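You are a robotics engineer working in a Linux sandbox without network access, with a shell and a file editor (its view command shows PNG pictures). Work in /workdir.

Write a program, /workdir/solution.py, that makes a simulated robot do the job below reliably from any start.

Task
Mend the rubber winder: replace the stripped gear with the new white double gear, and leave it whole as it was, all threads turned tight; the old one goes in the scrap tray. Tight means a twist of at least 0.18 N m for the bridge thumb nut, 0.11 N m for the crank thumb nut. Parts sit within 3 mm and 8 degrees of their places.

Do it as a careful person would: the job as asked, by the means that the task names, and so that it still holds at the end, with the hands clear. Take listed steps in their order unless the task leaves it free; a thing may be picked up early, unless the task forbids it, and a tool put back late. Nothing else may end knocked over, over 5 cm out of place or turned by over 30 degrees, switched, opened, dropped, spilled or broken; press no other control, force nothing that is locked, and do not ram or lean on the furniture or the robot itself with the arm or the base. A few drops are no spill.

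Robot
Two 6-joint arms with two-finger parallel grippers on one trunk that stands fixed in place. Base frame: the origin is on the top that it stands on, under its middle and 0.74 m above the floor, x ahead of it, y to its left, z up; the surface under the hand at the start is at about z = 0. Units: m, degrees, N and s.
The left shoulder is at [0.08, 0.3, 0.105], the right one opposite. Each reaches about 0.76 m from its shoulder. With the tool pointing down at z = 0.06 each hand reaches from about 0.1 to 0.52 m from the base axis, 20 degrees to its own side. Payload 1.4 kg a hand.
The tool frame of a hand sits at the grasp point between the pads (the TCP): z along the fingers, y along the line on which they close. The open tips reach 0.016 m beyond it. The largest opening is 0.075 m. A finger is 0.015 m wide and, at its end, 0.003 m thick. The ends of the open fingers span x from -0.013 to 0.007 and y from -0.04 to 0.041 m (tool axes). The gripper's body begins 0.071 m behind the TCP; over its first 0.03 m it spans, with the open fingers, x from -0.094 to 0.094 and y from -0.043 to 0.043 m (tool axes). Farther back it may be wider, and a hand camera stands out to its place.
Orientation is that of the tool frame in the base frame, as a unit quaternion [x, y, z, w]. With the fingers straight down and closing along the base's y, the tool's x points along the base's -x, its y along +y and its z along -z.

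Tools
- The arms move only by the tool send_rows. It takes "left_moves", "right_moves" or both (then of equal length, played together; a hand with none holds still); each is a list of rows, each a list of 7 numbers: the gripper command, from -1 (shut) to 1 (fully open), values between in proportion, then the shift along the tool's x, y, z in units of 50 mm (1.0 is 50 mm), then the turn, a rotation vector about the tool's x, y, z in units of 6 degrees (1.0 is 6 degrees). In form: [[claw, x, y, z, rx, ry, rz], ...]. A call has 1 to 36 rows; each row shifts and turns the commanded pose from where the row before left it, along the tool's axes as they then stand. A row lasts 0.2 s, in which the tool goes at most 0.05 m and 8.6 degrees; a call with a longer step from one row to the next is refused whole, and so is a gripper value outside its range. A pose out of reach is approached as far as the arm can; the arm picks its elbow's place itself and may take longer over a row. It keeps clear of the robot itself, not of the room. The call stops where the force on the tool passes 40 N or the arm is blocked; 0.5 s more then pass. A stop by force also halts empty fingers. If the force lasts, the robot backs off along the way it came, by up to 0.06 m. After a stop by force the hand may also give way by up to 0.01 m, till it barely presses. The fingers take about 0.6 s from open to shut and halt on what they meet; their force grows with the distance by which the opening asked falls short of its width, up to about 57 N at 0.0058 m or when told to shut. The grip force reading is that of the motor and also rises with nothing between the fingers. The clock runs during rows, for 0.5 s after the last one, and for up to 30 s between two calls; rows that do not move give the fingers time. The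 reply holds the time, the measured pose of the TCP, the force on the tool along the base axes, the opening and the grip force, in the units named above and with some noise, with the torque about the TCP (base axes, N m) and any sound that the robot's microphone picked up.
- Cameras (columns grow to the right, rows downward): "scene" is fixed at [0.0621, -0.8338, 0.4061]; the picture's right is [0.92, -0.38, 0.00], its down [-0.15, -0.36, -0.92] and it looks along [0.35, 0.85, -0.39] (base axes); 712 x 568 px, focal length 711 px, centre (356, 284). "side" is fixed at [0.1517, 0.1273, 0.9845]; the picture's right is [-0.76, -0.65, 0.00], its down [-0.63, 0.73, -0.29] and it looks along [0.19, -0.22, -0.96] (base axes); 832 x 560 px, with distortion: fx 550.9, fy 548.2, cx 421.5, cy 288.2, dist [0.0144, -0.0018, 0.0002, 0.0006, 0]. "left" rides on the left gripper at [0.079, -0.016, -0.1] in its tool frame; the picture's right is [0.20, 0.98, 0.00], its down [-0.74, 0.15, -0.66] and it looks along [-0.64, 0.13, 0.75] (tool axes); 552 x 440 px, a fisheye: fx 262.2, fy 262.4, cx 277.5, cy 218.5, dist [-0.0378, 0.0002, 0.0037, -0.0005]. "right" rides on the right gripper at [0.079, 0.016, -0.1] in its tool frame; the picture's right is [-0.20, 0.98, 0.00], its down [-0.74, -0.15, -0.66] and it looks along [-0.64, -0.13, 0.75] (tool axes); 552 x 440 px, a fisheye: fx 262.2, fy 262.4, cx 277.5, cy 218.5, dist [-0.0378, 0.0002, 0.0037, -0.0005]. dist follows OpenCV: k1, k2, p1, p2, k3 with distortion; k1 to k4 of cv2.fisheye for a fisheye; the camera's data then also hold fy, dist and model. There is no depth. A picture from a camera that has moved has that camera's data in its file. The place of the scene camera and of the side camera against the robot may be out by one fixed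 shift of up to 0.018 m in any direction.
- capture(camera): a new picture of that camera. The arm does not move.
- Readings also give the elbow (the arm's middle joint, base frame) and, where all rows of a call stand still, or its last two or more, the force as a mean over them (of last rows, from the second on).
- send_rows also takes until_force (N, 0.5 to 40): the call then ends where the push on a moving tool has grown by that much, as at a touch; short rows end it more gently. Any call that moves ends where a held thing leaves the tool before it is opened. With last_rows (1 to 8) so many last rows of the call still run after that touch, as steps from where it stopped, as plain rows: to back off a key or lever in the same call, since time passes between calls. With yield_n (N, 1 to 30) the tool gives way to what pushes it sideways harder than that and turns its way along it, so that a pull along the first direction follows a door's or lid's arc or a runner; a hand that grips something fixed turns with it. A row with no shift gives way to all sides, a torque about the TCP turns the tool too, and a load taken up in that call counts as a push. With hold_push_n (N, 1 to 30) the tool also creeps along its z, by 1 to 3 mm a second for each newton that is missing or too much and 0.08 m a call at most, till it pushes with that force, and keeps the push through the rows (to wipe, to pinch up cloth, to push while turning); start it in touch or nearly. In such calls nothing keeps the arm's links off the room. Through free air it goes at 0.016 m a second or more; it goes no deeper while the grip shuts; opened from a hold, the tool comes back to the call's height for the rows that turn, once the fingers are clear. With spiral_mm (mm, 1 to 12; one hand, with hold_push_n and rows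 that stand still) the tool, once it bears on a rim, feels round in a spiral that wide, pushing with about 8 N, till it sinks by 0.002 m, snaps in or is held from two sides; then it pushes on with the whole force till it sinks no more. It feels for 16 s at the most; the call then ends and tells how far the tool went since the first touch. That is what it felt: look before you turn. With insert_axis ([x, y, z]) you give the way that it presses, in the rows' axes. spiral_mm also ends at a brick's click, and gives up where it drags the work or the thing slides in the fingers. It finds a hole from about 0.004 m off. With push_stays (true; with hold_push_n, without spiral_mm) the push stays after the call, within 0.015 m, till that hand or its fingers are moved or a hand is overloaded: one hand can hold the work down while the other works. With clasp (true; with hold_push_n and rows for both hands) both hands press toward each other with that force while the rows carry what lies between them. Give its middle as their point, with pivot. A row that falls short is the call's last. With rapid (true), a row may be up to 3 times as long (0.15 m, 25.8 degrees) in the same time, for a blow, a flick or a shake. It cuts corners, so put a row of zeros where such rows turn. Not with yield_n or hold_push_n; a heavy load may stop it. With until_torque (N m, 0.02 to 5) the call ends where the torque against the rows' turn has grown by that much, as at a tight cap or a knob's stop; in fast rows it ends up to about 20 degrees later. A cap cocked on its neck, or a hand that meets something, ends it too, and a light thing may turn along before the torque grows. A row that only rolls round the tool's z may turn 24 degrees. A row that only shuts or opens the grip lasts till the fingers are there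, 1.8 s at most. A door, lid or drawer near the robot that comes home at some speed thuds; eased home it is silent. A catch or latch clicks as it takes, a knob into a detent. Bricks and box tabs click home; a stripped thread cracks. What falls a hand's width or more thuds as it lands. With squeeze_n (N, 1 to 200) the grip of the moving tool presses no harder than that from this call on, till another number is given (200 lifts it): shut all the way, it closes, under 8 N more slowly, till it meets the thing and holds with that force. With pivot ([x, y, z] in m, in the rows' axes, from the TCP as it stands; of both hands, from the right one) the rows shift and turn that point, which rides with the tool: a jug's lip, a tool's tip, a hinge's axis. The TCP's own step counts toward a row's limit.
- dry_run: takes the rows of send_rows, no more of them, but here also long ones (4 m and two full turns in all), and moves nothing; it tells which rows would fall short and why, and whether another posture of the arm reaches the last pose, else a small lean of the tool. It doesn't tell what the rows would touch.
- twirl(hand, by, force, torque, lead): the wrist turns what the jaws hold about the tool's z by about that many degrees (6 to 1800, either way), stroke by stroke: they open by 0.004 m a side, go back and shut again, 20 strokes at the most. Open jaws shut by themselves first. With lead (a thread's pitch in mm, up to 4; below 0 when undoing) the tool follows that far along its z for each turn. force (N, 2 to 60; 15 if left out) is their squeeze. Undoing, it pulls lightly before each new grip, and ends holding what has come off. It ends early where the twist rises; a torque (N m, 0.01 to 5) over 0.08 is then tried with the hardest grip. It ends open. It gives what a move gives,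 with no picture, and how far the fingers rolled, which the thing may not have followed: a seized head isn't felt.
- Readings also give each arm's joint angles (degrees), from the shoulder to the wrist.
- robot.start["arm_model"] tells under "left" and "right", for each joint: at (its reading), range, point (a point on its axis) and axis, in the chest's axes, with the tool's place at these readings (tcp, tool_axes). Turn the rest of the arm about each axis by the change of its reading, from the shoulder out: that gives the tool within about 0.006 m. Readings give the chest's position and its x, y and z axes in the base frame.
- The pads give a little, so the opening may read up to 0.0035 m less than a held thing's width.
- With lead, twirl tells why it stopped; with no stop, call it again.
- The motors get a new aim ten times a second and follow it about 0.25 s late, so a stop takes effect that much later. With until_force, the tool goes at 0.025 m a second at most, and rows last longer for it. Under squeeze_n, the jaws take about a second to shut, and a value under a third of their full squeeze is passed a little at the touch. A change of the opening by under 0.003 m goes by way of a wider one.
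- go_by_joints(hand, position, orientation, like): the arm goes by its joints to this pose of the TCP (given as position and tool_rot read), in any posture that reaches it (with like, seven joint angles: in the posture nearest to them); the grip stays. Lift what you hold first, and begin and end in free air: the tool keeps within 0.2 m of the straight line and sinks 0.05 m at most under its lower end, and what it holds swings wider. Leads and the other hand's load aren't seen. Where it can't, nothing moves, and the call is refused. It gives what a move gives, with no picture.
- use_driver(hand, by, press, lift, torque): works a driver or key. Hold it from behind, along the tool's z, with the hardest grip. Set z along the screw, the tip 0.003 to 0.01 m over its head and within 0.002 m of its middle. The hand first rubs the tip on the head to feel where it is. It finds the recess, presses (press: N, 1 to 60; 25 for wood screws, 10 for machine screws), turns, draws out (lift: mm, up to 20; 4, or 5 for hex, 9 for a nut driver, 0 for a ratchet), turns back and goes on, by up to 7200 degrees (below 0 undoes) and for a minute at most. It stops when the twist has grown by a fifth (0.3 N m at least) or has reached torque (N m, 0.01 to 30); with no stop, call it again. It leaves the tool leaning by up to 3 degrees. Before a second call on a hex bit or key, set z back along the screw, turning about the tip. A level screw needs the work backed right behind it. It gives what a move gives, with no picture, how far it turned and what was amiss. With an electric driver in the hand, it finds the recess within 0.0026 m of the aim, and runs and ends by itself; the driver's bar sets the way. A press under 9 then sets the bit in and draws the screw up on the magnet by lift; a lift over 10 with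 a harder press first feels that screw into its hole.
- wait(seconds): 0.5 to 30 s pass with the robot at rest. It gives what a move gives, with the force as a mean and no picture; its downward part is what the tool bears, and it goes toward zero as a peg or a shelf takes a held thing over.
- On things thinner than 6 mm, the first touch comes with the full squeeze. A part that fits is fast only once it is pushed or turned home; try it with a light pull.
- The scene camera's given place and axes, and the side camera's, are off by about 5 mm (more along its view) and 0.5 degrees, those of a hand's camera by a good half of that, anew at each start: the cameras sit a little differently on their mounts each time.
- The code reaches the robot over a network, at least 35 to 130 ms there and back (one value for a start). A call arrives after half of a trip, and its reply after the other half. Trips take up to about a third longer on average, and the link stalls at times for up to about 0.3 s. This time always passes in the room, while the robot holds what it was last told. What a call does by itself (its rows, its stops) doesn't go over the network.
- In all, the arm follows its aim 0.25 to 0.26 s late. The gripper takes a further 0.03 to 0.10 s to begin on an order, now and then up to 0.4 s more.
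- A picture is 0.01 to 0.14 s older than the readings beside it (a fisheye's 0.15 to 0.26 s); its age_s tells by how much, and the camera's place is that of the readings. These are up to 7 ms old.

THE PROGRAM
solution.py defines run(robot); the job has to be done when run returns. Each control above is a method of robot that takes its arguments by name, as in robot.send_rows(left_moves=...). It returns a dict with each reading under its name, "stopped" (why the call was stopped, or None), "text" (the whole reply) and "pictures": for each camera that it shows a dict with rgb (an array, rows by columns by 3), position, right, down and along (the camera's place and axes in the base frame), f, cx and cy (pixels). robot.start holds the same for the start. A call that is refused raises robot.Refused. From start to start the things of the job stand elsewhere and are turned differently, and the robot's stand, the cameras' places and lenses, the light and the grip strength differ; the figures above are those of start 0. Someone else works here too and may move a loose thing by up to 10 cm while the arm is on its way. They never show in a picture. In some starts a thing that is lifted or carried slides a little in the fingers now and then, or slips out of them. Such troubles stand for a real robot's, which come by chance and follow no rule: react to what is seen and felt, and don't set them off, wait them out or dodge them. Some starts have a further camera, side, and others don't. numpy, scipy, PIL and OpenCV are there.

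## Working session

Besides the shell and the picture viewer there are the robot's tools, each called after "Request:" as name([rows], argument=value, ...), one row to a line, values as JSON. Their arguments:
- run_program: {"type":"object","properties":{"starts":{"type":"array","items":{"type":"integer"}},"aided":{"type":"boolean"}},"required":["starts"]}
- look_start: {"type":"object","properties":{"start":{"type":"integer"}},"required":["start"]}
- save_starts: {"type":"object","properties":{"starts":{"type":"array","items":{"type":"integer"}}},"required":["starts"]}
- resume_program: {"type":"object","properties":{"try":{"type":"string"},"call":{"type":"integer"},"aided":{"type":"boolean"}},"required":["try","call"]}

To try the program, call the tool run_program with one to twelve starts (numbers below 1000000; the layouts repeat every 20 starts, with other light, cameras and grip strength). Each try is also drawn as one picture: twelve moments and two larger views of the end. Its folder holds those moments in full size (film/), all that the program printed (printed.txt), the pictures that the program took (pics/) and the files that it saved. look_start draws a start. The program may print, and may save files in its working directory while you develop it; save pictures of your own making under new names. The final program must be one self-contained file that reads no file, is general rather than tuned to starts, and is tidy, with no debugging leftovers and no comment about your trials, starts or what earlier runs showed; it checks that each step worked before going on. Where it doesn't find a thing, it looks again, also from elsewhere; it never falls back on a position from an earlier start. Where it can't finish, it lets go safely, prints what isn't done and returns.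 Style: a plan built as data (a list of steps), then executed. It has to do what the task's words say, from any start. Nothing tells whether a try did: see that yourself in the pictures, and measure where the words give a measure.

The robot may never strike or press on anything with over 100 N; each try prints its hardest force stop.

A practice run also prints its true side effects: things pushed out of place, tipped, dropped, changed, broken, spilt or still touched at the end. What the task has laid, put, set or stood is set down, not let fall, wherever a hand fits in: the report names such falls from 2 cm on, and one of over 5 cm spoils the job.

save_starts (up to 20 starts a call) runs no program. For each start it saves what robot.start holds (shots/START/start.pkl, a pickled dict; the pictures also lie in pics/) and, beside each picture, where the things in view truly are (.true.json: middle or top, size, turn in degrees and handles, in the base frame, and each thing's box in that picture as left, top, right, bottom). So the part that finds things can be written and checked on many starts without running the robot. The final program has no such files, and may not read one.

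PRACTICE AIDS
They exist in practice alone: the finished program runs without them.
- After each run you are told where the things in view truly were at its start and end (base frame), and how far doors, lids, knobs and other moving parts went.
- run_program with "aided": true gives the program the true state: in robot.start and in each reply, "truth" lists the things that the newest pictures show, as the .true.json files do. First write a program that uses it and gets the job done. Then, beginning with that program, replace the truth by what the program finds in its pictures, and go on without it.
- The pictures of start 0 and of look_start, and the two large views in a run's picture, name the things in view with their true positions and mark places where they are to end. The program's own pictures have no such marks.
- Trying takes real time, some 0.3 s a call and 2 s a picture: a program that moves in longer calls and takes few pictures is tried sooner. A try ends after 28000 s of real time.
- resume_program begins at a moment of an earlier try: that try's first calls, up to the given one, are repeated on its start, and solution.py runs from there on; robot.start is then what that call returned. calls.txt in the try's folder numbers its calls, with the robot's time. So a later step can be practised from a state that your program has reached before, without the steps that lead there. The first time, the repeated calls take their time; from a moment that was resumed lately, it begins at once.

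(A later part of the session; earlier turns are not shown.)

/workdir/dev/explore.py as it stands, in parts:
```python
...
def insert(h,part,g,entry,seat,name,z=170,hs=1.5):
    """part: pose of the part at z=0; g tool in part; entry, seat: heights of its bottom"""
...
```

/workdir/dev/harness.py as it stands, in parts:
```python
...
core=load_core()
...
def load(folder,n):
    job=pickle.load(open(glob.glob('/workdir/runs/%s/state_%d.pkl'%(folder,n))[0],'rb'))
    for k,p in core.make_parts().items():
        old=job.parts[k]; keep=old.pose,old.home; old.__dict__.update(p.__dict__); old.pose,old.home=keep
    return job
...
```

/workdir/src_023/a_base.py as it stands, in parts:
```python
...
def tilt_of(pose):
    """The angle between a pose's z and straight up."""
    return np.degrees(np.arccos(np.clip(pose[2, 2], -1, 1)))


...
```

Request:
run_program(starts=[21,24,29,30,35,39,23,26,27,28,32,33], aided=true)

```text
start 21: the program ran to its end; ended at 1651 s after 759 calls; force stops 0; side effects: none; picture: runs/023_start21/film.png
truly, at the start (base frame, m): pinion middle [0.355, -0.02, 0.068], turned -90.0 degrees; white double gear middle [0.328, -0.324, 0.019], turned -54.0 degrees; drive gear middle [0.355, -0.1, 0.082], turned -90.0 degrees; gear bridge middle [0.355, -0.071, 0.086], turned -90.0 degrees; crank middle [0.355, -0.074, 0.115], turned -90.0 degrees; bridge thumb nut middle [0.355, 0.006, 0.096], turned -90.0 degrees; bridge thumb nut middle [0.355, -0.148, 0.096], turned -90.0 degrees; crank thumb nut middle [0.355, -0.1, 0.123], turned -90.0 degrees; stripped gear middle [0.355, -0.06, 0.063], turned -90.0 degrees; scrap tray top [0.325, 0.26, 0.013], turned -90.0 degrees; scrap tray middle [0.325, 0.26, 0.022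], turned -90.0 degrees; winder frame middle [0.355, -0.07, 0.071], turned -90.0 degrees; winder board middle [0.395, -0.07, 0.014], turned -90.0 degrees; ring weight middle [0.335, -0.61, 0.01], turned -90.0 degrees; ring weight middle [0.27, -0.61, 0.01], turned -90.0 degrees; winder leaflet middle [0.685, -0.07, 0.133], turned -90.0 degrees
truly, at the end (base frame, m): pinion middle [0.354, -0.021, 0.068], turned -90.0 degrees; white double gear middle [0.355, -0.06, 0.063], turned 18.0 degrees; drive gear middle [0.355, -0.101, 0.082], turned -90.0 degrees; gear bridge middle [0.355, -0.071, 0.087], turned -90.0 degrees; crank middle [0.325, 0.125, 0.035], turned -90.0 degrees; bridge thumb nut middle [0.355, 0.006, 0.102], turned 47.0 degrees; bridge thumb nut middle [0.355, -0.148, 0.096], turned 66.0 degrees; crank thumb nut middle [0.397, -0.24, 0.016], turned 38.0 degrees; stripped gear middle [0.254, -0.059, 0.019], turned -111.0 degrees; scrap tray top [0.325, 0.26, 0.013], turned -90.0 degrees; scrap tray middle [0.325, 0.26, 0.022], turned -90.0 degrees; ring weight middle [0.27, -0.61, 0.01], turned -90.0 degrees; ring weight middle [0.335, -0.61, 0.01], turned -90.0 degrees; bare wing panel middle [0.139, -0.595, 0.014], turned 90.0 degrees; ring weight middle [0.27, -0.675, 0.01], turned -90.0 degrees; ring weight middle [0.335, -0.675, 0.01], turned -90.0 degrees
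Trouble: the left nut does not go onto its pin.
Trouble: the right hand does not get to its place.
Trouble: the right hand does not get to its place.
Trouble: the right hand does not get to its place.
Trouble: the right hand does not get to its place.
Trouble: the right hand does not get to its place.
Trouble: the right hand does not get to its place.
GAVE UP gave up screw left nut 1638.7

start 24: the program ran to its end; ended at 1590 s after 644 calls; force stops 0; side effects: none; picture: runs/023_start24/film.png
truly, at the start (base frame, m): pinion middle [0.305, -0.12, 0.068], turned -90.0 degrees; white double gear middle [0.197, -0.257, 0.019], turned 137.0 degrees; drive gear middle [0.305, -0.2, 0.082], turned -90.0 degrees; gear bridge middle [0.305, -0.171, 0.086], turned -90.0 degrees; crank middle [0.305, -0.174, 0.115], turned -90.0 degrees; bridge thumb nut middle [0.305, -0.094, 0.096], turned -90.0 degrees; bridge thumb nut middle [0.305, -0.248, 0.096], turned -90.0 degrees; crank thumb nut middle [0.305, -0.2, 0.123], turned -90.0 degrees; stripped gear middle [0.305, -0.16, 0.063], turned -90.0 degrees; scrap tray top [0.275, 0.16, 0.013], turned -90.0 degrees; winder board middle [0.345, -0.17, 0.014], turned -90.0 degrees; winder frame middle [0.305, -0.17, 0.071], turned -90.0 degrees; scrap tray middle [0.275, 0.16, 0.022], turned -90.0 degrees; winder leaflet middle [0.635, -0.17, 0.133], turned -90.0 degrees; ring weight middle [0.285, -0.71, 0.01], turned -90.0 degrees
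truly, at the end (base frame, m): pinion middle [0.304, -0.12, 0.068], turned -90.0 degrees; white double gear middle [0.304, -0.16, 0.063], turned -126.0 degrees; drive gear middle [0.304, -0.2, 0.082], turned -91.0 degrees; gear bridge middle [0.304, -0.171, 0.086], turned -90.0 degrees; crank middle [0.305, -0.174, 0.115], turned -91.0 degrees; bridge thumb nut middle [0.304, -0.094, 0.096], turned 16.0 degrees; bridge thumb nut middle [0.304, -0.248, 0.096], turned 39.0 degrees; crank thumb nut middle [0.304, -0.2, 0.123], turned 50.0 degrees; stripped gear middle [0.271, 0.159, 0.023], turned -53.0 degrees; scrap tray top [0.275, 0.16, 0.013], turned -90.0 degrees; winder frame middle [0.304, -0.17, 0.071], turned -90.0 degrees; scrap tray middle [0.275, 0.16, 0.022], turned -90.0 degrees; winder board middle [0.345, -0.17, 0.014], turned -90.0 degrees; ring weight middle [0.285, -0.71, 0.01], turned -90.0 degrees; ring weight middle [0.22, -0.71, 0.01], turned -90.0 degrees; winder leaflet middle [0.635, -0.17, 0.133], turned -90.0 degrees
done 1590.2 cpu 229

start 29: the program ran to its end; ended at 1573 s after 658 calls; force stops 0; side effects: none; picture: runs/023_start29/film.png
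truly, at the start (base frame, m): pinion middle [0.355, -0.17, 0.068], turned -90.0 degrees; white double gear middle [0.326, -0.377, 0.019], turned 69.0 degrees; drive gear middle [0.355, -0.25, 0.082], turned -90.0 degrees; gear bridge middle [0.355, -0.221, 0.086], turned -90.0 degrees; crank middle [0.355, -0.224, 0.115], turned -90.0 degrees; bridge thumb nut middle [0.355, -0.144, 0.096], turned -90.0 degrees; bridge thumb nut middle [0.355, -0.298, 0.096], turned -90.0 degrees; crank thumb nut middle [0.355, -0.25, 0.123], turned -90.0 degrees; stripped gear middle [0.355, -0.21, 0.063], turned -90.0 degrees; scrap tray top [0.325, 0.11, 0.013], turned -90.0 degrees; winder frame middle [0.355, -0.22, 0.071], turned -90.0 degrees; winder board middle [0.395, -0.22, 0.014], turned -90.0 degrees; scrap tray middle [0.325, 0.11, 0.022], turned -90.0 degrees; winder leaflet middle [0.685, -0.22, 0.133], turned -90.0 degrees
truly, at the end (base frame, m): pinion middle [0.355, -0.169, 0.068], turned -89.0 degrees; white double gear middle [0.355, -0.209, 0.063], turned 163.0 degrees; drive gear middle [0.355, -0.25, 0.082], turned -91.0 degrees; gear bridge middle [0.355, -0.221, 0.086], turned -90.0 degrees; crank middle [0.355, -0.224, 0.115], turned -91.0 degrees; bridge thumb nut middle [0.355, -0.144, 0.096], turned 30.0 degrees; bridge thumb nut middle [0.355, -0.298, 0.096], turned 37.0 degrees; crank thumb nut middle [0.355, -0.25, 0.123], turned 48.0 degrees; stripped gear middle [0.326, 0.11, 0.023], turned -89.0 degrees; scrap tray top [0.325, 0.11, 0.013], turned -90.0 degrees; winder frame middle [0.355, -0.22, 0.071], turned -90.0 degrees; winder board middle [0.395, -0.22, 0.014], turned -90.0 degrees; scrap tray middle [0.325, 0.11, 0.022], turned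 -90.0 degrees; ring weight middle [0.335, -0.76, 0.01], turned -90.0 degrees; ring weight middle [0.27, -0.76, 0.01], turned -90.0 degrees; winder leaflet middle [0.685, -0.22, 0.133], turned -90.0 degrees
done 1572.5 cpu 219

start 30: the program ran to its end; ended at 1900 s after 703 calls; force stops 0; side effects: none; picture: runs/023_start30/film.png
truly, at the start (base frame, m): pinion middle [0.305, -0.12, 0.068], turned -90.0 degrees; white double gear middle [0.318, -0.362, 0.019], turned 99.0 degrees; drive gear middle [0.305, -0.2, 0.082], turned -90.0 degrees; gear bridge middle [0.305, -0.171, 0.086], turned -90.0 degrees; crank middle [0.305, -0.174, 0.115], turned -90.0 degrees; bridge thumb nut middle [0.305, -0.094, 0.096], turned -90.0 degrees; bridge thumb nut middle [0.305, -0.248, 0.096], turned -90.0 degrees; crank thumb nut middle [0.305, -0.2, 0.123], turned -90.0 degrees; stripped gear middle [0.305, -0.16, 0.063], turned -90.0 degrees; scrap tray top [0.275, 0.16, 0.013], turned -90.0 degrees; winder board middle [0.345, -0.17, 0.014], turned -90.0 degrees; winder frame middle [0.305, -0.17, 0.071], turned -90.0 degrees; scrap tray middle [0.275, 0.16, 0.022], turned -90.0 degrees; winder leaflet middle [0.635, -0.17, 0.133], turned -90.0 degrees; ring weight middle [0.285, -0.71, 0.01], turned -90.0 degrees
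truly, at the end (base frame, m): pinion middle [0.304, -0.12, 0.068], turned -114.0 degrees; white double gear middle [0.305, -0.16, 0.063], turned -155.0 degrees; drive gear middle [0.305, -0.2, 0.082], turned -91.0 degrees; gear bridge middle [0.305, -0.171, 0.086], turned -90.0 degrees; crank middle [0.306, -0.174, 0.115], turned -91.0 degrees; bridge thumb nut middle [0.305, -0.094, 0.096], turned 14.0 degrees; bridge thumb nut middle [0.305, -0.248, 0.096], turned 74.0 degrees; crank thumb nut middle [0.305, -0.2, 0.123], turned 45.0 degrees; stripped gear middle [0.273, 0.159, 0.023], turned -50.0 degrees; scrap tray top [0.275, 0.16, 0.013], turned -90.0 degrees; winder frame middle [0.305, -0.17, 0.071], turned -90.0 degrees; scrap tray middle [0.275, 0.16, 0.022], turned -90.0 degrees; winder board middle [0.345, -0.17, 0.014], turned -90.0 degrees; ring weight middle [0.285, -0.71, 0.01], turned -90.0 degrees; ring weight middle [0.22, -0.71, 0.01], turned -90.0 degrees; bare wing panel middle [0.089, -0.695, 0.014], turned 90.0 degrees
Trouble: the tray is not to be found.
done 1899.8 cpu 342

start 35: the program ran to its end; ended at 1660 s after 700 calls; force stops 0; side effects: none; picture: runs/023_start35/film.png
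truly, at the start (base frame, m): pinion middle [0.305, -0.02, 0.068], turned -90.0 degrees; white double gear middle [0.307, -0.319, 0.019], turned -168.0 degrees; drive gear middle [0.305, -0.1, 0.082], turned -90.0 degrees; gear bridge middle [0.305, -0.071, 0.086], turned -90.0 degrees; crank middle [0.305, -0.074, 0.115], turned -90.0 degrees; bridge thumb nut middle [0.305, 0.006, 0.096], turned -90.0 degrees; bridge thumb nut middle [0.305, -0.148, 0.096], turned -90.0 degrees; crank thumb nut middle [0.305, -0.1, 0.123], turned -90.0 degrees; stripped gear middle [0.305, -0.06, 0.063], turned -90.0 degrees; scrap tray top [0.275, 0.26, 0.013], turned -90.0 degrees; scrap tray middle [0.275, 0.26, 0.022], turned -90.0 degrees; winder board middle [0.345, -0.07, 0.014], turned -90.0 degrees; winder frame middle [0.305, -0.07, 0.071], turned -90.0 degrees; winder leaflet middle [0.635, -0.07, 0.133], turned -90.0 degrees; ring weight middle [0.285, -0.61, 0.01], turned -90.0 degrees; ring weight middle [0.22, -0.61, 0.01], turned -90.0 degrees
truly, at the end (base frame, m): pinion middle [0.305, -0.02, 0.068], turned -90.0 degrees; white double gear middle [0.305, -0.06, 0.063], turned -160.0 degrees; drive gear middle [0.305, -0.1, 0.082], turned -91.0 degrees; gear bridge middle [0.305, -0.071, 0.086], turned -90.0 degrees; crank middle [0.306, -0.074, 0.115], turned -91.0 degrees; bridge thumb nut middle [0.305, 0.006, 0.096], turned 4.0 degrees; bridge thumb nut middle [0.305, -0.148, 0.096], turned 58.0 degrees; crank thumb nut middle [0.305, -0.1, 0.123], turned 41.0 degrees; stripped gear middle [0.273, 0.257, 0.023], turned -28.0 degrees; scrap tray top [0.275, 0.26, 0.013], turned -90.0 degrees; scrap tray middle [0.275, 0.26, 0.022], turned -90.0 degrees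; ring weight middle [0.285, -0.61, 0.01], turned -90.0 degrees; ring weight middle [0.22, -0.61, 0.01], turned -90.0 degrees; ring weight middle [0.285, -0.675, 0.01], turned -90.0 degrees; ring weight middle [0.22, -0.675, 0.01], turned -90.0 degrees; winder frame middle [0.305, -0.07, 0.071], turned -90.0 degrees
done 1660.0 cpu 235

start 39: the program ran to its end; ended at 1595 s after 674 calls; force stops 0; side effects: none; picture: runs/023_start39/film.png
truly, at the start (base frame, m): pinion middle [0.355, -0.02, 0.068], turned -90.0 degrees; white double gear middle [0.28, -0.248, 0.019], turned -109.0 degrees; drive gear middle [0.355, -0.1, 0.082], turned -90.0 degrees; gear bridge middle [0.355, -0.071, 0.086], turned -90.0 degrees; crank middle [0.355, -0.074, 0.115], turned -90.0 degrees; bridge thumb nut middle [0.355, 0.006, 0.096], turned -90.0 degrees; bridge thumb nut middle [0.355, -0.148, 0.096], turned -90.0 degrees; crank thumb nut middle [0.355, -0.1, 0.123], turned -90.0 degrees; stripped gear middle [0.355, -0.06, 0.063], turned -90.0 degrees; scrap tray top [0.325, 0.26, 0.013], turned -90.0 degrees; scrap tray middle [0.325, 0.26, 0.022], turned -90.0 degrees; winder frame middle [0.355, -0.07, 0.071], turned -90.0 degrees; winder board middle [0.395, -0.07, 0.014], turned -90.0 degrees; ring weight middle [0.335, -0.61, 0.01], turned -90.0 degrees; winder leaflet middle [0.685, -0.07, 0.133], turned -90.0 degrees; ring weight middle [0.27, -0.61, 0.01], turned -90.0 degrees
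truly, at the end (base frame, m): pinion middle [0.355, -0.02, 0.068], turned -82.0 degrees; white double gear middle [0.355, -0.06, 0.063], turned -54.0 degrees; drive gear middle [0.355, -0.1, 0.082], turned -90.0 degrees; gear bridge middle [0.355, -0.071, 0.086], turned -90.0 degrees; crank middle [0.355, -0.074, 0.115], turned -90.0 degrees; bridge thumb nut middle [0.355, 0.006, 0.096], turned 22.0 degrees; bridge thumb nut middle [0.355, -0.148, 0.096], turned 28.0 degrees; crank thumb nut middle [0.355, -0.1, 0.123], turned 60.0 degrees; stripped gear middle [0.323, 0.259, 0.023], turned -27.0 degrees; scrap tray top [0.325, 0.26, 0.013], turned -90.0 degrees; scrap tray middle [0.325, 0.26, 0.022], turned -90.0 degrees; ring weight middle [0.27, -0.61, 0.01], turned -90.0 degrees; ring weight middle [0.335, -0.61, 0.01], turned -90.0 degrees; bare wing panel middle [0.139, -0.595, 0.014], turned 90.0 degrees; ring weight middle [0.27, -0.675, 0.01], turned -90.0 degrees; ring weight middle [0.335, -0.675, 0.01], turned -90.0 degrees
done 1594.5 cpu 225

start 23: the program ran to its end; ended at 1700 s after 685 calls; force stops 0; side effects: none; picture: runs/023_start23/film.png
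truly, at the start (base frame, m): pinion middle [0.355, -0.12, 0.068], turned -90.0 degrees; white double gear middle [0.228, -0.278, 0.019], turned 159.0 degrees; drive gear middle [0.355, -0.2, 0.082], turned -90.0 degrees; gear bridge middle [0.355, -0.171, 0.086], turned -90.0 degrees; crank middle [0.355, -0.174, 0.115], turned -90.0 degrees; bridge thumb nut middle [0.355, -0.094, 0.096], turned -90.0 degrees; bridge thumb nut middle [0.355, -0.248, 0.096], turned -90.0 degrees; crank thumb nut middle [0.355, -0.2, 0.123], turned -90.0 degrees; stripped gear middle [0.355, -0.16, 0.063], turned -90.0 degrees; scrap tray top [0.325, 0.16, 0.013], turned -90.0 degrees; winder frame middle [0.355, -0.17, 0.071], turned -90.0 degrees; winder board middle [0.395, -0.17, 0.014], turned -90.0 degrees; scrap tray middle [0.325, 0.16, 0.022], turned -90.0 degrees; winder leaflet middle [0.685, -0.17, 0.133], turned -90.0 degrees; ring weight middle [0.335, -0.71, 0.01], turned -90.0 degrees
truly, at the end (base frame, m): pinion middle [0.355, -0.12, 0.068], turned -113.0 degrees; white double gear middle [0.355, -0.16, 0.063], turned 169.0 degrees; drive gear middle [0.355, -0.2, 0.082], turned -90.0 degrees; gear bridge middle [0.355, -0.171, 0.086], turned -90.0 degrees; crank middle [0.354, -0.174, 0.115], turned -90.0 degrees; bridge thumb nut middle [0.355, -0.094, 0.096], turned 23.0 degrees; bridge thumb nut middle [0.355, -0.248, 0.096], turned 49.0 degrees; crank thumb nut middle [0.355, -0.2, 0.123], turned 43.0 degrees; stripped gear middle [0.326, 0.161, 0.023], turned -118.0 degrees; scrap tray top [0.325, 0.16, 0.013], turned -90.0 degrees; winder frame middle [0.355, -0.17, 0.071], turned -90.0 degrees; scrap tray middle [0.325, 0.16, 0.022], turned -90.0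 degrees; winder board middle [0.395, -0.17, 0.014], turned -90.0 degrees; ring weight middle [0.335, -0.71, 0.01], turned -90.0 degrees; ring weight middle [0.27, -0.71, 0.01], turned -90.0 degrees; bare wing panel middle [0.139, -0.695, 0.014], turned 90.0 degrees
Trouble: the crank nut has slipped out.
Trouble: the spacer has slipped out.
Trouble: the drive gear is not where it was.
done 1700.0 cpu 299

start 26: the program ran to its end; ended at 1650 s after 673 calls; force stops 0; side effects: none; picture: runs/023_start26/film.png
truly, at the start (base frame, m): pinion middle [0.355, -0.12, 0.068], turned -90.0 degrees; white double gear middle [0.232, -0.269, 0.019], turned 118.0 degrees; drive gear middle [0.355, -0.2, 0.082], turned -90.0 degrees; gear bridge middle [0.355, -0.171, 0.086], turned -90.0 degrees; crank middle [0.355, -0.174, 0.115], turned -90.0 degrees; bridge thumb nut middle [0.355, -0.094, 0.096], turned -90.0 degrees; bridge thumb nut middle [0.355, -0.248, 0.096], turned -90.0 degrees; crank thumb nut middle [0.355, -0.2, 0.123], turned -90.0 degrees; stripped gear middle [0.355, -0.16, 0.063], turned -90.0 degrees; scrap tray top [0.325, 0.16, 0.013], turned -90.0 degrees; winder frame middle [0.355, -0.17, 0.071], turned -90.0 degrees; winder board middle [0.395, -0.17, 0.014], turned -90.0 degrees; scrap tray middle [0.325, 0.16, 0.022], turned -90.0 degrees; winder leaflet middle [0.685, -0.17, 0.133], turned -90.0 degrees; ring weight middle [0.335, -0.71, 0.01], turned -90.0 degrees; ring weight middle [0.27, -0.71, 0.01], turned -90.0 degrees
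truly, at the end (base frame, m): pinion middle [0.354, -0.12, 0.068], turned -90.0 degrees; white double gear middle [0.355, -0.16, 0.063], turned -162.0 degrees; drive gear middle [0.355, -0.2, 0.082], turned -91.0 degrees; gear bridge middle [0.355, -0.172, 0.086], turned -90.0 degrees; crank middle [0.355, -0.174, 0.115], turned -91.0 degrees; bridge thumb nut middle [0.355, -0.094, 0.096], turned 31.0 degrees; bridge thumb nut middle [0.355, -0.248, 0.096], turned 103.0 degrees; crank thumb nut middle [0.355, -0.2, 0.123], turned 43.0 degrees; stripped gear middle [0.327, 0.161, 0.023], turned -117.0 degrees; scrap tray top [0.325, 0.16, 0.013], turned -90.0 degrees; winder frame middle [0.355, -0.17, 0.071], turned -90.0 degrees; scrap tray middle [0.325, 0.16, 0.022], turned -90.0 degrees; winder board middle [0.395, -0.17, 0.014], turned -90.0 degrees; ring weight middle [0.335, -0.71, 0.01], turned -90.0 degrees; ring weight middle [0.27, -0.71, 0.01], turned -90.0 degrees; bare wing panel middle [0.139, -0.695, 0.014], turned 90.0 degrees
Trouble: the crank has slipped out.
Trouble: the bridge does not go onto its pin.
Trouble: the right arm halted: stopped in row 13 (right hand): the held thing left the tool; the commanded pose is now the measured one.
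Trouble: the right arm halted: stopped in row 10 (right hand): the held thing left the tool; the commanded pose is now the measured one.
done 1650.0 cpu 266

start 27: the program ran to its end; ended at 2108 s after 782 calls; force stops 1, the hardest at 40 N; side effects: none; picture: runs/023_start27/film.png
truly, at the start (base frame, m): pinion middle [0.355, -0.12, 0.068], turned -90.0 degrees; white double gear middle [0.287, -0.331, 0.019], turned 16.0 degrees; drive gear middle [0.355, -0.2, 0.082], turned -90.0 degrees; gear bridge middle [0.355, -0.171, 0.086], turned -90.0 degrees; crank middle [0.355, -0.174, 0.115], turned -90.0 degrees; bridge thumb nut middle [0.355, -0.094, 0.096], turned -90.0 degrees; bridge thumb nut middle [0.355, -0.248, 0.096], turned -90.0 degrees; crank thumb nut middle [0.355, -0.2, 0.123], turned -90.0 degrees; stripped gear middle [0.355, -0.16, 0.063], turned -90.0 degrees; scrap tray top [0.325, 0.16, 0.013], turned -90.0 degrees; winder frame middle [0.355, -0.17, 0.071], turned -90.0 degrees; winder board middle [0.395, -0.17, 0.014], turned -90.0 degrees; scrap tray middle [0.325, 0.16, 0.022], turned -90.0 degrees; winder leaflet middle [0.685, -0.17, 0.133], turned -90.0 degrees; ring weight middle [0.335, -0.71, 0.01], turned -90.0 degrees
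truly, at the end (base frame, m): pinion middle [0.355, -0.119, 0.068], turned -117.0 degrees; white double gear middle [0.354, -0.159, 0.063], turned 97.0 degrees; drive gear middle [0.355, -0.199, 0.082], turned -90.0 degrees; gear bridge middle [0.355, -0.17, 0.086], turned -90.0 degrees; crank middle [0.354, -0.173, 0.115], turned -90.0 degrees; bridge thumb nut middle [0.355, -0.093, 0.096], turned 68.0 degrees; bridge thumb nut middle [0.355, -0.247, 0.096], turned 72.0 degrees; crank thumb nut middle [0.355, -0.199, 0.123], turned 45.0 degrees; stripped gear middle [0.257, -0.051, 0.019], turned -109.0 degrees; scrap tray top [0.325, 0.16, 0.013], turned -90.0 degrees; winder frame middle [0.355, -0.169, 0.071], turned -90.0 degrees; winder board middle [0.395, -0.17, 0.014], turned -90.0 degrees; scrap tray middle [0.325, 0.16, 0.022], turned -90.0 degrees; ring weight middle [0.335, -0.71, 0.01], turned -90.0 degrees; ring weight middle [0.27, -0.71, 0.01], turned -90.0 degrees; bare wing panel middle [0.139, -0.695, 0.014], turned 90.0 degrees
Trouble: the left nut has slipped out.
Trouble: the drive gear has slipped out.
Trouble: the right arm halted: stopped in row 12 (right hand): the force on the tool passed its limit at 40 N (the readings are from after the stop); the commanded pose is now the measured one.
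Trouble: the tray is not to be found.
TIMEOUT timeout scrap old gear 2107.9

start 28: the program ran to its end; ended at 2093 s after 807 calls; force stops 0; side effects: none; picture: runs/023_start28/film.png
truly, at the start (base frame, m): pinion middle [0.355, -0.12, 0.068], turned -90.0 degrees; white double gear middle [0.23, -0.365, 0.019], turned -125.0 degrees; drive gear middle [0.355, -0.2, 0.082], turned -90.0 degrees; gear bridge middle [0.355, -0.171, 0.086], turned -90.0 degrees; crank middle [0.355, -0.174, 0.115], turned -90.0 degrees; bridge thumb nut middle [0.355, -0.094, 0.096], turned -90.0 degrees; bridge thumb nut middle [0.355, -0.248, 0.096], turned -90.0 degrees; crank thumb nut middle [0.355, -0.2, 0.123], turned -90.0 degrees; stripped gear middle [0.355, -0.16, 0.063], turned -90.0 degrees; scrap tray top [0.325, 0.16, 0.013], turned -90.0 degrees; winder frame middle [0.355, -0.17, 0.071], turned -90.0 degrees; winder board middle [0.395, -0.17, 0.014], turned -90.0 degrees; scrap tray middle [0.325, 0.16, 0.022], turned -90.0 degrees; winder leaflet middle [0.688, -0.176, 0.133], turned -90.0 degrees; ring weight middle [0.335, -0.71, 0.01], turned -90.0 degrees; ring weight middle [0.27, -0.71, 0.01], turned -90.0 degrees
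truly, at the end (base frame, m): pinion middle [0.355, -0.119, 0.068], turned -114.0 degrees; white double gear middle [0.355, -0.159, 0.063], turned -81.0 degrees; drive gear middle [0.355, -0.199, 0.082], turned -93.0 degrees; gear bridge middle [0.355, -0.17, 0.086], turned -90.0 degrees; crank middle [0.356, -0.174, 0.115], turned -93.0 degrees; bridge thumb nut middle [0.355, -0.093, 0.096], turned 25.0 degrees; bridge thumb nut middle [0.355, -0.247, 0.096], turned 98.0 degrees; crank thumb nut middle [0.355, -0.199, 0.123], turned 50.0 degrees; stripped gear middle [0.326, 0.163, 0.023], turned -116.0 degrees; scrap tray top [0.325, 0.16, 0.013], turned -90.0 degrees; winder frame middle [0.355, -0.169, 0.071], turned -90.0 degrees; scrap tray middle [0.325, 0.16, 0.022], turned -90.0 degrees; winder board middle [0.395, -0.17, 0.014], turned -90.0 degrees; ring weight middle [0.335, -0.71, 0.01], turned -90.0 degrees; ring weight middle [0.27, -0.71, 0.01], turned -90.0 degrees; bare wing panel middle [0.139, -0.695, 0.014], turned 90.0 degrees
Trouble: the bridge has slipped out.
Trouble: the jaws missed the bridge.
Trouble: the jaws missed the spacer.
Trouble: the drive gear is not where it was.
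Trouble: the right arm halted: stopped in row 15 (right hand): the held thing left the tool; the commanded pose is now the measured one.
done 2092.8 cpu 389

start 32: the program ran to its end; ended at 1002 s after 344 calls; force stops 0; side effects: none; picture: runs/023_start32/film.png
truly, at the start (base frame, m): pinion middle [0.355, -0.12, 0.068], turned -90.0 degrees; white double gear middle [0.237, -0.364, 0.019], turned 10.0 degrees; drive gear middle [0.355, -0.2, 0.082], turned -90.0 degrees; gear bridge middle [0.355, -0.171, 0.086], turned -90.0 degrees; crank middle [0.355, -0.174, 0.115], turned -90.0 degrees; bridge thumb nut middle [0.355, -0.094, 0.096], turned -90.0 degrees; bridge thumb nut middle [0.355, -0.248, 0.096], turned -90.0 degrees; crank thumb nut middle [0.355, -0.2, 0.123], turned -90.0 degrees; stripped gear middle [0.355, -0.16, 0.063], turned -90.0 degrees; scrap tray top [0.325, 0.16, 0.013], turned -90.0 degrees; winder frame middle [0.355, -0.17, 0.071], turned -90.0 degrees; winder board middle [0.395, -0.17, 0.014], turned -90.0 degrees; scrap tray middle [0.325, 0.16, 0.022], turned -90.0 degrees; winder leaflet middle [0.685, -0.17, 0.133], turned -90.0 degrees; ring weight middle [0.335, -0.71, 0.01], turned -90.0 degrees; ring weight middle [0.27, -0.71, 0.01], turned -90.0 degrees
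truly, at the end (base frame, m): pinion middle [0.355, -0.12, 0.068], turned -92.0 degrees; white double gear middle [0.396, -0.17, 0.052], turned 79.0 degrees; drive gear middle [0.387, -0.35, 0.038], turned -122.0 degrees; spacer collar middle [0.234, -0.163, 0.014], turned -119.0 degrees; gear bridge middle [0.376, -0.43, 0.026], turned 157.0 degrees; crank middle [0.324, 0.025, 0.035], turned -90.0 degrees; bridge thumb nut middle [0.423, -0.45, 0.016], turned 5.0 degrees; bridge thumb nut middle [0.328, -0.41, 0.016], turned 55.0 degrees; crank thumb nut middle [0.433, -0.3, 0.016], turned 29.0 degrees; stripped gear middle [0.254, -0.048, 0.019], turned -109.0 degrees; scrap tray top [0.325, 0.16, 0.013], turned -90.0 degrees; scrap tray middle [0.325, 0.16, 0.022], turned -90.0 degrees; winder frame middle [0.355, -0.17, 0.071], turned -90.0 degrees; winder board middle [0.395, -0.17, 0.014], turned -90.0 degrees; ring weight middle [0.335, -0.71, 0.01], turned -90.0 degrees; ring weight middle [0.27, -0.71, 0.01], turned -90.0 degrees
Trouble: the new gear has slipped out.
Trouble: the new gear cannot be gripped where it lies.
Trouble: the new gear cannot be gripped where it lies.
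Trouble: the new gear cannot be gripped where it lies.
Trouble: the new gear cannot be gripped where it lies.
Trouble: the new gear cannot be gripped where it lies.
GAVE UP gave up put_on new gear 997.3

start 33: the program crashed; ended at 1651 s after 640 calls; force stops 0; side effects: none; picture: runs/023_start33/film.png
truly, at the start (base frame, m): pinion middle [0.355, -0.12, 0.068], turned -90.0 degrees; white double gear middle [0.226, -0.324, 0.019], turned 76.0 degrees; drive gear middle [0.355, -0.2, 0.082], turned -90.0 degrees; gear bridge middle [0.355, -0.171, 0.086], turned -90.0 degrees; crank middle [0.355, -0.174, 0.115], turned -90.0 degrees; bridge thumb nut middle [0.355, -0.094, 0.096], turned -90.0 degrees; bridge thumb nut middle [0.355, -0.248, 0.096], turned -90.0 degrees; crank thumb nut middle [0.355, -0.2, 0.123], turned -90.0 degrees; stripped gear middle [0.355, -0.16, 0.063], turned -90.0 degrees; scrap tray top [0.325, 0.16, 0.013], turned -90.0 degrees; winder frame middle [0.355, -0.17, 0.071], turned -90.0 degrees; winder board middle [0.395, -0.17, 0.014], turned -90.0 degrees; scrap tray middle [0.325, 0.16, 0.022], turned -90.0 degrees; winder leaflet middle [0.687, -0.143, 0.133], turned -89.0 degrees; ring weight middle [0.335, -0.71, 0.01], turned -90.0 degrees; ring weight middle [0.27, -0.71, 0.01], turned -90.0 degrees
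truly, at the end (base frame, m): white double gear middle [0.355, -0.16, 0.063], turned -155.0 degrees; drive gear middle [0.355, -0.2, 0.082], turned -93.0 degrees; gear bridge middle [0.356, -0.171, 0.086], turned -90.0 degrees; crank middle [0.229, -0.121, 0.018], turned -96.0 degrees; bridge thumb nut middle [0.355, -0.094, 0.096], turned -20.0 degrees; bridge thumb nut middle [0.356, -0.248, 0.096], turned 69.0 degrees; crank thumb nut middle [0.434, -0.302, 0.016], turned 28.0 degrees; stripped gear middle [0.254, -0.051, 0.019], turned -111.0 degrees; scrap tray top [0.325, 0.16, 0.013], turned -90.0 degrees; bare wing panel middle [0.139, -0.695, 0.014], turned 90.0 degrees; bare tail panel middle [0.14, -0.77, 0.014], turned -90.0 degrees; ring weight middle [0.27, -0.71, 0.01], turned -90.0 degrees; scrap tray middle [0.325, 0.16, 0.022], turned -90.0 degrees; ring weight middle [0.27, -0.775, 0.01], turned -90.0 degrees; bare wing panel middle [0.139, -0.85, 0.014], turned -90.0 degrees; ring weight middle [0.335, -0.71, 0.01], turned -90.0 degrees
 does not go onto its pin.
Trouble: the crank has slipped out.
core_used.py:301: RuntimeWarning: divide by zero encountered in divide
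  scale = self.focal[0] / distance
core_used.py:302: RuntimeWarning: invalid value encountered in multiply
  miss = (plane * sight).sum(1) * scale
core_used.py:303: RuntimeWarning: invalid value encountered in multiply
  slope = np.hstack([np.cross(run_axis, sight), np.cross(sight, plane)]) * scale[:, None]
core_used.py:305: RuntimeWarning: divide by zero encountered in divide
  trust = near * np.minimum(1, (200 / distance) ** 2) / (1 + (miss / slack) ** 2) ** 2
Trouble: the crank is not where it was.
Traceback (most recent call last):
  File "solution.py", line 5, in run
    DROP.update(DROPS.get(start_no()%20,{})); job=begin(robot); play(job,total=2100,each=560)
                                                                ~~~~^^^^^^^^^^^^^^^^^^^^^^^^^
  File "/workdir/dev/harness.py", line 97, in play
    try: ok=job.attempt(step,job.parts[name])
            ~~~~~~~~~~~^^^^^^^^^^^^^^^^^^^^^^
  File "core_used.py", line 1658, in attempt
    step(self, part)
    ~~~~^^^^^^^^^^^^
  File "core_used.py", line 1516, in put_on
    self.fetch(hand, part)
    ~~~~~~~~~~^^^^^^^^^^^^
  File "core_used.py", line 1295, in fetch
    self.seek(hand, part)
    ~~~~~~~~~^^^^^^^^^^^^
  File "core_used.py", line 1183, in seek
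    looks.append((view, self.traces(view, part)))
                        ~~~~~~~~~~~^^^^^^^^^^^^
  File "core_used.py", line 1116, in traces
    coloured = ndimage.uniform_filter(part.shape.colour(view.rgb / view.grey).astype(np.float32), 5)
                                                                   ^^^^^^^^^
  File "core_used.py", line 201, in grey
    colours = self.colours(pixels[self.inside(pixels)])
  File "core_used.py", line 195, in colours
    return self.sample(self.rgb, pixels)
           ~~~~~~~~~~~^^^^^^^^^^^^^^^^^^
  File "core_used.py", line 191, in sample
    flat = pixels.reshape(-1, pixels.shape[-2], 2).astype(np.float32)
           ~~~~~~~~~~~~~~^^^^^^^^^^^^^^^^^^^^^^^^^
ValueError: cannot reshape array of size 0 into shape (0,2)
```

```bash
cd /workdir; cat dev/evs.sh; grep -n "==" runs/023_start21/events.txt | tail -n 6; awk '/== screw right nut/{f=1} f' runs/023_start21/events.txt | cut -c1-200 | head -n 90
```

```text
#!/bin/bash
# evs.sh run from to [width]
awk -v a=$2 -v b=$3 '($1+0>=a && $1+0<=b) || ($1=="==" && 0)' /workdir/runs/$1/events.txt | grep -v -E " miss | stroke | tighten " | cut -c1-${4:-150}
283:== put_on spacer: call 371 t 878 cpu 143
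312:== put_on bridge: call 401 t 952 cpu 168
349:== put_on right nut: call 439 t 1021 cpu 178
382:== screw right nut: call 500 t 1160 cpu 187
476:== put_on left nut: call 600 t 1346 cpu 205
634:== gave up screw left nut: call 757 t 1639 cpu 227
== screw right nut: call 500 t 1160 cpu 187
500 match crank nut [42.0 -170.3 9.0] y-24.1 t0.0 s0.95 c1.0 T[42 -170 9.0] y128 t0
500 match old gear [-100.7 11.1 9.0] y-21.2 t0.0 s0.80 c1.0 T[-101 11 9.0] y-21 t0
502 match left nut [6.3 -348.4 9.0] y-67.3 t0.0 s0.95 c1.0 T[6 -348 9.0] y68 t0
502    miss [-4.8 3.6] -0.2 010110
503    miss [-1.5 1.7] -0.1 011100
504    miss [-4.6 2.5] -0.1 000100
505    miss [-2.7 1.6] -0.1 000100
506    miss [-1.7 1.4] -0.1 000100
508 match left nut [6.3 -348.4 9.0] y-67.3 t0.0 s0.95 c1.0 T[6 -348 9.0] y68 t0
508    miss [-0.8 0.3] -0.2 001100
509    miss [-4.4 2.3] -0.1 000100
510    miss [0.3 0.5] 0.0 000000
511 match left nut [6.3 -348.4 9.0] y-67.3 t0.0 s0.97 c1.0 T[6 -348 9.0] y68 t0
511    miss [0.2 -0.0] -0.2 000000
514 match left nut [6.3 -348.6 9.0] y-67.3 t0.2 s0.91 cNone T[6 -349 9.0] y68 t0
516 grasp left nut [9.3 -349.8 27.1] y-67.3 t0.2 s0.92/0.92 slid [-0.0 -0.1 0.0 0.0 -0.0 0.0] op24.8 T[9 -350 27.0] y68 t0
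518 grasp left nut [-3.4 71.9 114.7] y-0.1 t10.0 s0.83/0.83 slid [0.0 0.0 -0.0 0.0 0.0 0.0] op24.8 T[-4 71 115.0] y135 t10
518    miss [3.3 4.0] 0.1 011100
519    miss [2.4 3.2] 0.1 011110
520    miss [2.0 1.7] 0.1 011100
521    miss [4.6 3.2] -0.0 011110
522    miss [2.1 2.3] -0.0 011100
524 grasp left nut [-1.1 74.8 109.9] y-0.1 t9.2 s0.84/0.84 slid [0.0 -0.0 -0.0 -0.0 0.0 0.0] op24.8 T[-2 74 110.0] y135 t9
524    miss [1.1 1.1] 0.0 011100
525    miss [0.0 -0.2] 0.0 001100
526    miss [0.9 0.5] 0.0 001100
527    miss [0.4 0.2] 0.0 001100
528    miss [0.1 0.2] 0.0 001100
530 grasp left nut [-1.3 75.2 104.7] y-0.1 t8.5 s0.80/0.80 slid [-0.0 0.0 -0.0 -0.0 0.0 -0.0] op24.8 T[-2 75 105.0] y135 t8
530    miss [1.3 0.8] -0.0 001100
531    miss [1.2 0.5] 0.0 001110
532    miss [0.1 -0.5] 0.1 001100
533    miss [0.7 -0.0] 0.1 001100
534    miss [0.7 -0.1] 0.1 001100
536 grasp left nut [-1.6 75.8 104.4] y-0.0 t8.6 s0.82/0.82 slid [-0.0 -0.0 -0.0 0.0 0.0 -0.0] op24.8 T[-2 75 104.0] y135 t9
536    miss [1.6 0.2] -0.0 001110
537    miss [0.4 -0.1] -0.0 001100
538    miss [0.3 0.1] 0.1 001100
539    miss [0.5 0.2] 0.1 001100
540    miss [0.5 0.7] 0.1 011100
542 grasp left nut [-0.4 76.4 105.3] y-0.0 t9.1 s0.82/0.82 slid [0.0 -0.0 -0.0 0.0 0.0 -0.0] op24.8 T[-1 76 105.0] y135 t9
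542    miss [0.4 -0.4] -0.0 001110
543    miss [0.9 0.5] 0.1 011100
544    miss [2.8 1.0] -0.0 011110
545    miss [2.2 1.8] -0.1 011100
546    miss [2.2 0.5] -0.1 001110
549 grasp left nut [-0.0 73.6 104.5] y-0.0 t9.1 s0.83/0.83 slid [-0.0 -0.0 -0.0 0.0 0.0 -0.0] op24.8 T[-1 73 105.0] y135 t9
549 probe left nut [-0.0 -2.4 6.5 5.5 -7.2 -0.0] F [0.2, 0.2, 8.6]
550 probe left nut [-0.5 -2.4 6.2 5.6 -7.0 0.1] F [-2.1, -1.1, 7.1]
551 probe left nut [-1.9 -1.0 6.3 5.9 -7.1 -0.0] F [0.0, -0.3, 9.3]
552 probe left nut [-1.6 -1.0 6.3 6.0 -7.3 -0.0] F [1.3, -0.5, 10.2]
553 probe left nut [-1.4 -1.1 6.2 6.0 -7.4 -0.0] F [-1.2, -0.2, 9.5]
554 probe left nut [-1.4 -1.0 6.3 6.1 -7.6 0.2] F [1.5, 1.5, 12.5]
556 grasp left nut [-1.3 74.7 104.1] y0.1 t9.8 s0.82/0.82 slid [0.0 0.0 0.0 0.0 -0.0 0.0] op24.8 T[-2 74 104.0] y135 t10
556 TROUBLE the left nut does not go onto its pin
558 grasp left nut [-1.4 74.6 104.3] y0.1 t9.5 s0.85/0.85 slid [0.0 0.0 0.0 0.0 0.0 -0.0] op24.8 T[-2 74 104.0] y135 t10
560 grasp left nut [-3.1 72.8 108.1] y0.1 t9.2 s0.80/0.80 slid [0.0 0.0 0.0 0.0 0.0 -0.0] op24.8 T[-4 72 108.0] y135 t9
562 grasp left nut [-2.1 74.0 114.5] y0.1 t10.1 s0.81/0.81 slid [0.0 0.0 0.0 0.0 0.0 -0.0] op24.8 T[-3 73 115.0] y135 t10
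564 grasp left nut [3.4 74.3 105.3] y-0.3 t9.3 s0.84/0.84 slid [0.0 0.0 -0.0 0.0 0.0 0.0] op24.8 T[3 74 105.0] y134 t9
564    miss [-3.4 1.7] 0.3 001110
565    miss [-0.7 -0.4] 0.0 001100
566    miss [-0.1 -0.2] 0.0 001100
567    miss [0.3 0.1] 0.0 001100
568    miss [0.3 0.3] 0.0 001100
570 grasp left nut [-0.7 76.1 104.2] y-0.2 t8.9 s0.79/0.79 slid [-0.0 -0.0 0.0 0.0 0.0 -0.0] op24.8 T[-1 75 104.0] y135 t9
570    miss [0.7 -0.1] 0.1 001100
571    miss [0.4 0.2] 0.3 001100
572    miss [0.3 -0.1] 0.3 001100
573    miss [0.6 0.1] 0.3 001100
574    miss [-0.0 -0.2] 0.3 001100
576 grasp left nut [-0.2 76.3 98.3] y-0.2 t8.8 s0.85/0.85 slid [-0.0 -0.0 0.0 0.0 0.0 0.0] op24.8 T[-1 75 98.0] y135 t9
576    miss [0.1 -0.3] 0.1 001100
577    miss [0.3 -0.6] 0.1 001100
578    miss [0.0 -0.0] 0.1 001100
579    miss [0.0 0.1] 0.1 001100
580    miss [-0.1 0.1] 0.1 001100
582 grasp left nut [-0.3 76.1 99.4] y-0.1 t8.8 s0.85/0.85 slid [-0.0 0.0 -0.0 0.0 0.0 0.0] op24.8 T[-1 75 100.0] y135 t9
582    miss [0.3 -0.1] 0.0 001100
583    miss [0.3 -0.8] 0.0 001110
584    miss [-0.2 0.2] 0.1 001100
585    miss [-0.2 -0.4] 0.1 001100
586    miss [0.2 -0.1] 0.1 001100
588 grasp left nut [0.2 76.4 96.7] y-0.1 t9.0 s0.86/0.86 slid [0.0 -0.0 0.0 0.0 0.0 -0.0] op24.8 T[0 76 97.0] y135 t9
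588    miss [-0.2 -0.5] 0.0 011100
589    miss [1.5 1.0] 0.0 011100
590    miss [2.2 2.4] 0.0 011100
591    miss [-0.1 0.4] 0.0 001100
592    miss [-0.1 0.5] 0.0 001100
595 grasp left nut [0.2 76.5 96.6] y0.0 t10.2 s0.87/0.87 slid [-0.0 0.0 0.0 0.0 0.0 -0.0] op24.6 T[0 76 97.0] y135 t10
```

```bash
cd /workdir; cat dev/lg.py; python dev/lg.py 023_start21 517 536 | cut -c1-230 | head -n 60
```

```text
import sys
from harness import *
from core import *
L=pickle.load(open(glob.glob('/workdir/runs/%s/log.pkl'%sys.argv[1])[0],'rb')); a,b=int(sys.argv[2]),int(sys.argv[3])
s=pickle.load(open('/workdir/shots/0/start.pkl','rb')); ch={k:Chain(s,k) for k in('left','right')}
last=None
for e in L:
    if not a<=e['n']<=b: continue
    if e['kind']=='look':
        print(e['n'],'look',e['pose'][:3,3],'corr',None if e['fit'] is None else gap(e['pose'],e['fit']@inverse(e['mount']))*[1,1,1,57.3,57.3,57.3])
    elif e['kind']=='send':
        lag=np.degrees(ch[e['side']].solve(e['aim'],e['joints'])-e['joints'])
        print(e['n'],'  q',np.degrees(e['joints']),'lag',lag,'F',e['F'],'T',e['Tq'],round(e['opening'],1))
    elif e['kind']=='drive': print('      short',np.degrees(e['path'][-1]-e['joints']),'sense',e['sense'].astype(int),'sag',np.degrees(e['sag']))
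    elif e['kind']=='miss': print('      miss',e['miss'][:2])
517   q [45.01 38.55 50.5  84.   87.91  0.02] lag [ 0.97  3.47 -4.43  3.14  0.89  1.24] F [-0.1, -0.1, 0.7] T [0.04, 0.01, 0.04] 24.8
      short [-0.05  2.98 -4.72  2.2   0.09 -0.01] sense [1 1 1 1 1 1] sag [ 0.7  -0.51 -0.56  0.48  0.2   0.63]
518 look [ -5.82  71.08 132.07] corr [-0.17 -1.36 -0.85 -0.72 -0.46 -0.22]
      miss [3.33 3.97]
519   q [45.   39.54 49.55 84.48 87.95  0.01] lag [ 0.71  3.17 -4.09  2.87  0.2   0.66] F [0.3, -0.4, 0.2] T [0.06, -0.02, -0.02] 24.8
      short [ 0.    2.11 -4.08  2.26 -0.04  0.02] sense [0 1 1 1 0 0] sag [ 0.68 -0.21 -0.86  0.78  0.23  0.63]
      miss [2.35 3.2 ]
520   q [44.94 40.11 48.62 84.92 87.53 -0.03] lag [ 0.77  2.9  -3.46  2.43  1.05  0.69] F [0.0, -0.3, 0.5] T [0.02, 0.05, -0.03] 24.8
      short [ 0.06  1.53 -3.15  1.83  0.22  0.04] sense [0 1 1 1 1 0] sag [ 0.68  0.09 -1.16  1.08  0.23  0.63]
      miss [2.03 1.71]
521   q [45.01 39.83 49.63 84.76 87.42 -0.08] lag [ 0.64  3.49 -4.77  2.58  0.42  0.69] F [-1.8, -1.8, 0.2] T [-0.01, 0.0, 0.03] 24.8
      short [-0.07  1.81 -4.17  1.98  0.11  0.05] sense [0 1 1 1 0 0] sag [ 0.68  0.39 -1.46  1.38  0.3   0.63]
      miss [4.62 3.16]
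522   q [45.07 40.23 48.87 84.83 87.92 -0.04] lag [ 0.65  3.38 -4.31  2.52  0.75  0.61] F [-0.3, -0.3, -0.1] T [0.02, 0.02, 0.04] 24.8
      short [-0.06  1.41 -3.4   1.92 -0.16 -0.04] sense [0 1 1 1 1 0] sag [ 0.68  0.69 -1.76  1.68  0.3   0.63]
      miss [2.14 2.26]
523   q [45.07 40.48 48.49 84.81 87.86 -0.03] lag [ 0.7   3.44 -4.23  2.53  0.32  0.64] F [0.0, -0.1, 0.8] T [-0.01, -0.02, 0.01] 24.8
      short [-0.    1.17 -3.02  1.93  0.06 -0.01] sense [0 1 1 1 0 0] sag [ 0.68  0.99 -2.06  1.98  0.25  0.63]
524 look [ -3.75  72.8  126.15] corr [ 0.21 -0.02  0.24 -0.05 -0.02 -0.08]
      miss [1.08 1.13]
525   q [45.07 41.14 47.71 85.04 87.82 -0.03] lag [ 0.7   3.09 -3.7   2.3   0.3   0.64] F [-0.2, 0.0, 1.1] T [0.0, 0.01, 0.02] 24.8
      short [-0.    0.52 -2.2   1.69  0.04 -0.  ] sense [0 1 1 1 0 0] sag [ 0.68  1.29 -2.37  2.28  0.25  0.63]
      miss [ 0.01 -0.17]
526   q [45.08 41.15 48.13 84.96 87.79 -0.02] lag [ 0.7   1.38 -4.34  2.38  0.28  0.64] F [3.1, 2.8, 1.4] T [-0.01, 0.0, 0.03] 24.8
      short [-0.01 -0.01 -2.62  1.77  0.03 -0.  ] sense [0 0 1 1 0 0] sag [ 0.68  1.47 -2.58  2.58  0.25  0.63]
      miss [0.91 0.52]
527   q [45.08 41.2  48.04 84.9  87.84 -0.03] lag [ 0.71  1.35 -4.25  2.44  0.21  0.65] F [3.7, 2.1, 1.2] T [-0.03, 0.0, 0.03] 24.8
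      short [ 0.   -0.05 -2.54  1.84 -0.04  0.  ] sense [0 0 1 1 0 0] sag [ 0.68  1.47 -2.58  2.58  0.25  0.63]
      miss [0.38 0.2 ]
528   q [45.05 41.34 47.66 85.14 87.83 -0.05] lag [ 0.73  1.26 -3.87  2.2   0.26  0.67] F [2.4, 2.7, 1.9] T [0.02, 0.0, 0.01] 24.8
      short [ 0.03 -0.14 -2.16  1.59  0.    0.03] sense [0 0 1 1 0 0] sag [ 0.68  1.47 -2.58  2.58  0.25  0.63]
      miss [0.07 0.19]
529   q [45.02 41.15 48.41 84.84 87.85 -0.09] lag [ 0.73  1.59 -4.62  2.5   0.24  0.68] F [2.4, 2.4, 0.8] T [0.02, -0.01, -0.03] 24.8
      short [ 0.03  0.19 -2.9   1.89 -0.02  0.03] sense [0 0 1 1 0 0] sag [ 0.68  1.47 -2.58  2.58  0.25  0.63]
530 look [ -3.03  72.79 122.05] corr [-0.56  0.5  -0.83 -0.07  0.05  0.03]
      miss [1.33 0.79]
531   q [45.02 40.98 48.81 84.47 87.79 -0.09] lag [ 0.71  1.57 -5.04  2.87  0.32  0.65] F [4.1, 3.1, 1.9] T [-0.02, 0.02, -0.02] 24.8
      short [ 0.01  0.17 -3.32  2.27  0.06 -0.  ] sense [0 0 1 1 0 0] sag [ 0.68  1.47 -2.58  2.58  0.25  0.63]
      miss [1.22 0.46]
532   q [44.94 41.12 48.34 84.49 87.66 -0.04] lag [ 0.78  1.26 -4.57  2.84  1.15  0.6 ] F [2.6, 2.8, 0.9] T [-0.01, 0.07, 0.01] 24.8
      short [ 0.07 -0.14 -2.85  2.24  0.3  -0.04] sense [0 0 1 1 1 0] sag [ 0.68  1.47 -2.58  2.58  0.25  0.63]
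      miss [ 0.08 -0.54]
533   q [44.92 41.1  48.53 84.53 87.57 -0.07] lag [ 0.73  1.41 -4.76  2.8   0.45  0.67] F [2.1, 2.1, 0.4] T [0.0, -0.01, -0.03] 24.8
      short [ 0.02  0.02 -3.04  2.2   0.09  0.02] sense [0 0 1 1 0 0] sag [ 0.68  1.47 -2.58  2.58  0.35  0.63]
      miss [ 0.74 -0.  ]
534   q [44.95 41.08 48.24 84.73 87.61 -0.04] lag [ 0.68  1.41 -4.47  2.61  0.31  0.62] F [2.9, 2.9, 1.2] T [0.0, 0.01, 0.01] 24.8
      short [-0.03  0.01 -2.75  2.01 -0.05 -0.03] sense [0 0 1 1 0 0] sag [ 0.68  1.47 -2.58  2.58  0.35  0.63]
      miss [ 0.7  -0.13]
535   q [45.01 40.77 49.06 84.33 87.57 -0.08] lag [ 0.64  1.7  -5.29  3.01  0.4   0.69] F [4.0, 4.0, 2.4] T [0.01, 0.05, 0.04] 24.8
      short [-0.07  0.31 -3.57  2.41  0.04  0.04] sense [0 0 1 1 0 0] sag [ 0.68  1.47 -2.58  2.58  0.35  0.63]
536 look [ -4.1   73.77 121.1 ] corr [ 0.3   0.07 -0.16 -0.11 -0.01  0.02]
      miss [1.56 0.16]
```

```bash
cd /workdir; python - <<'E'
import pickle,sys,glob,numpy as np
sys.path.insert(0,'dev')
from harness import *
for r in sorted(glob.glob('runs/023_*')):
    L=pickle.load(open(r+'/log.pkl','rb'))
    d=[x for x in L if x['step']=='unscrew left nut' and x['kind']=='send']
    x=d[len(d)//2]
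    print(r[-7:],'offs',np.degrees(x['offsets']),'J',np.degrees(x['joints']),'tilt %.1f'%(180-core.tilt_of(x['pose'])))
E
```

```text
start21 offs [ 0.12  0.53 -1.04 -0.35  1.41 -0.04] J [39.16 32.84 64.14 83.27 88.74 98.4 ] tilt 0.6
start23 offs [-0.1   0.01  0.53  0.41 -0.98  2.54] J [ 42.85  17.18  85.94  75.59  92.17 -99.36] tilt 1.2
start24 offs [ 0.42 -0.33  0.43  0.37  1.68  2.02] J [31.93  8.29 98.42 72.79 87.94 94.52] tilt 0.4
start26 offs [ 0.13  0.08 -0.35  0.26  0.87 -0.37] J [27.55 16.74 87.4  75.42 88.62 98.02] tilt 0.7
start27 offs [-0.41  0.36  0.05  3.17 -0.84  2.25] J [ 43.86  14.37  89.67  71.78  91.81 -99.34] tilt 1.1
start28 offs [-0.91 -0.53  0.69  1.88 -2.05  3.21] J [30.39 16.72 87.78 73.32 91.71 94.37] tilt 0.4
start29 offs [ 1.05 -0.8   1.09  1.69  3.06 -0.27] J [19.46  9.56 96.07 71.75 86.62 97.01] tilt 0.7
start30 offs [ 0.47  0.08 -0.01  0.06  1.49  0.64] J [31.76  8.16 98.17 73.14 88.21 96.19] tilt 0.5
start32 offs [ 0.15  0.07 -0.01  1.04  0.28  0.71] J [ 42.33  16.28  87.64  74.54  89.96 -98.14] tilt 0.5
start33 offs [-0.18  0.01  0.18 -0.47 -0.47  1.23] J [28.21 17.43 86.48 75.73 90.2  96.2 ] tilt 0.7
start35 offs [0.1  0.06 0.56 2.82 1.96 1.44] J [ 58.91  22.75  78.78  74.72  89.24 -98.92] tilt 1.2
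start39 offs [-0.64  0.57 -1.22 -1.04 -1.43  2.01] J [  51.68   35.33   60.08   86.04   91.79 -100.63] tilt 0.4
```

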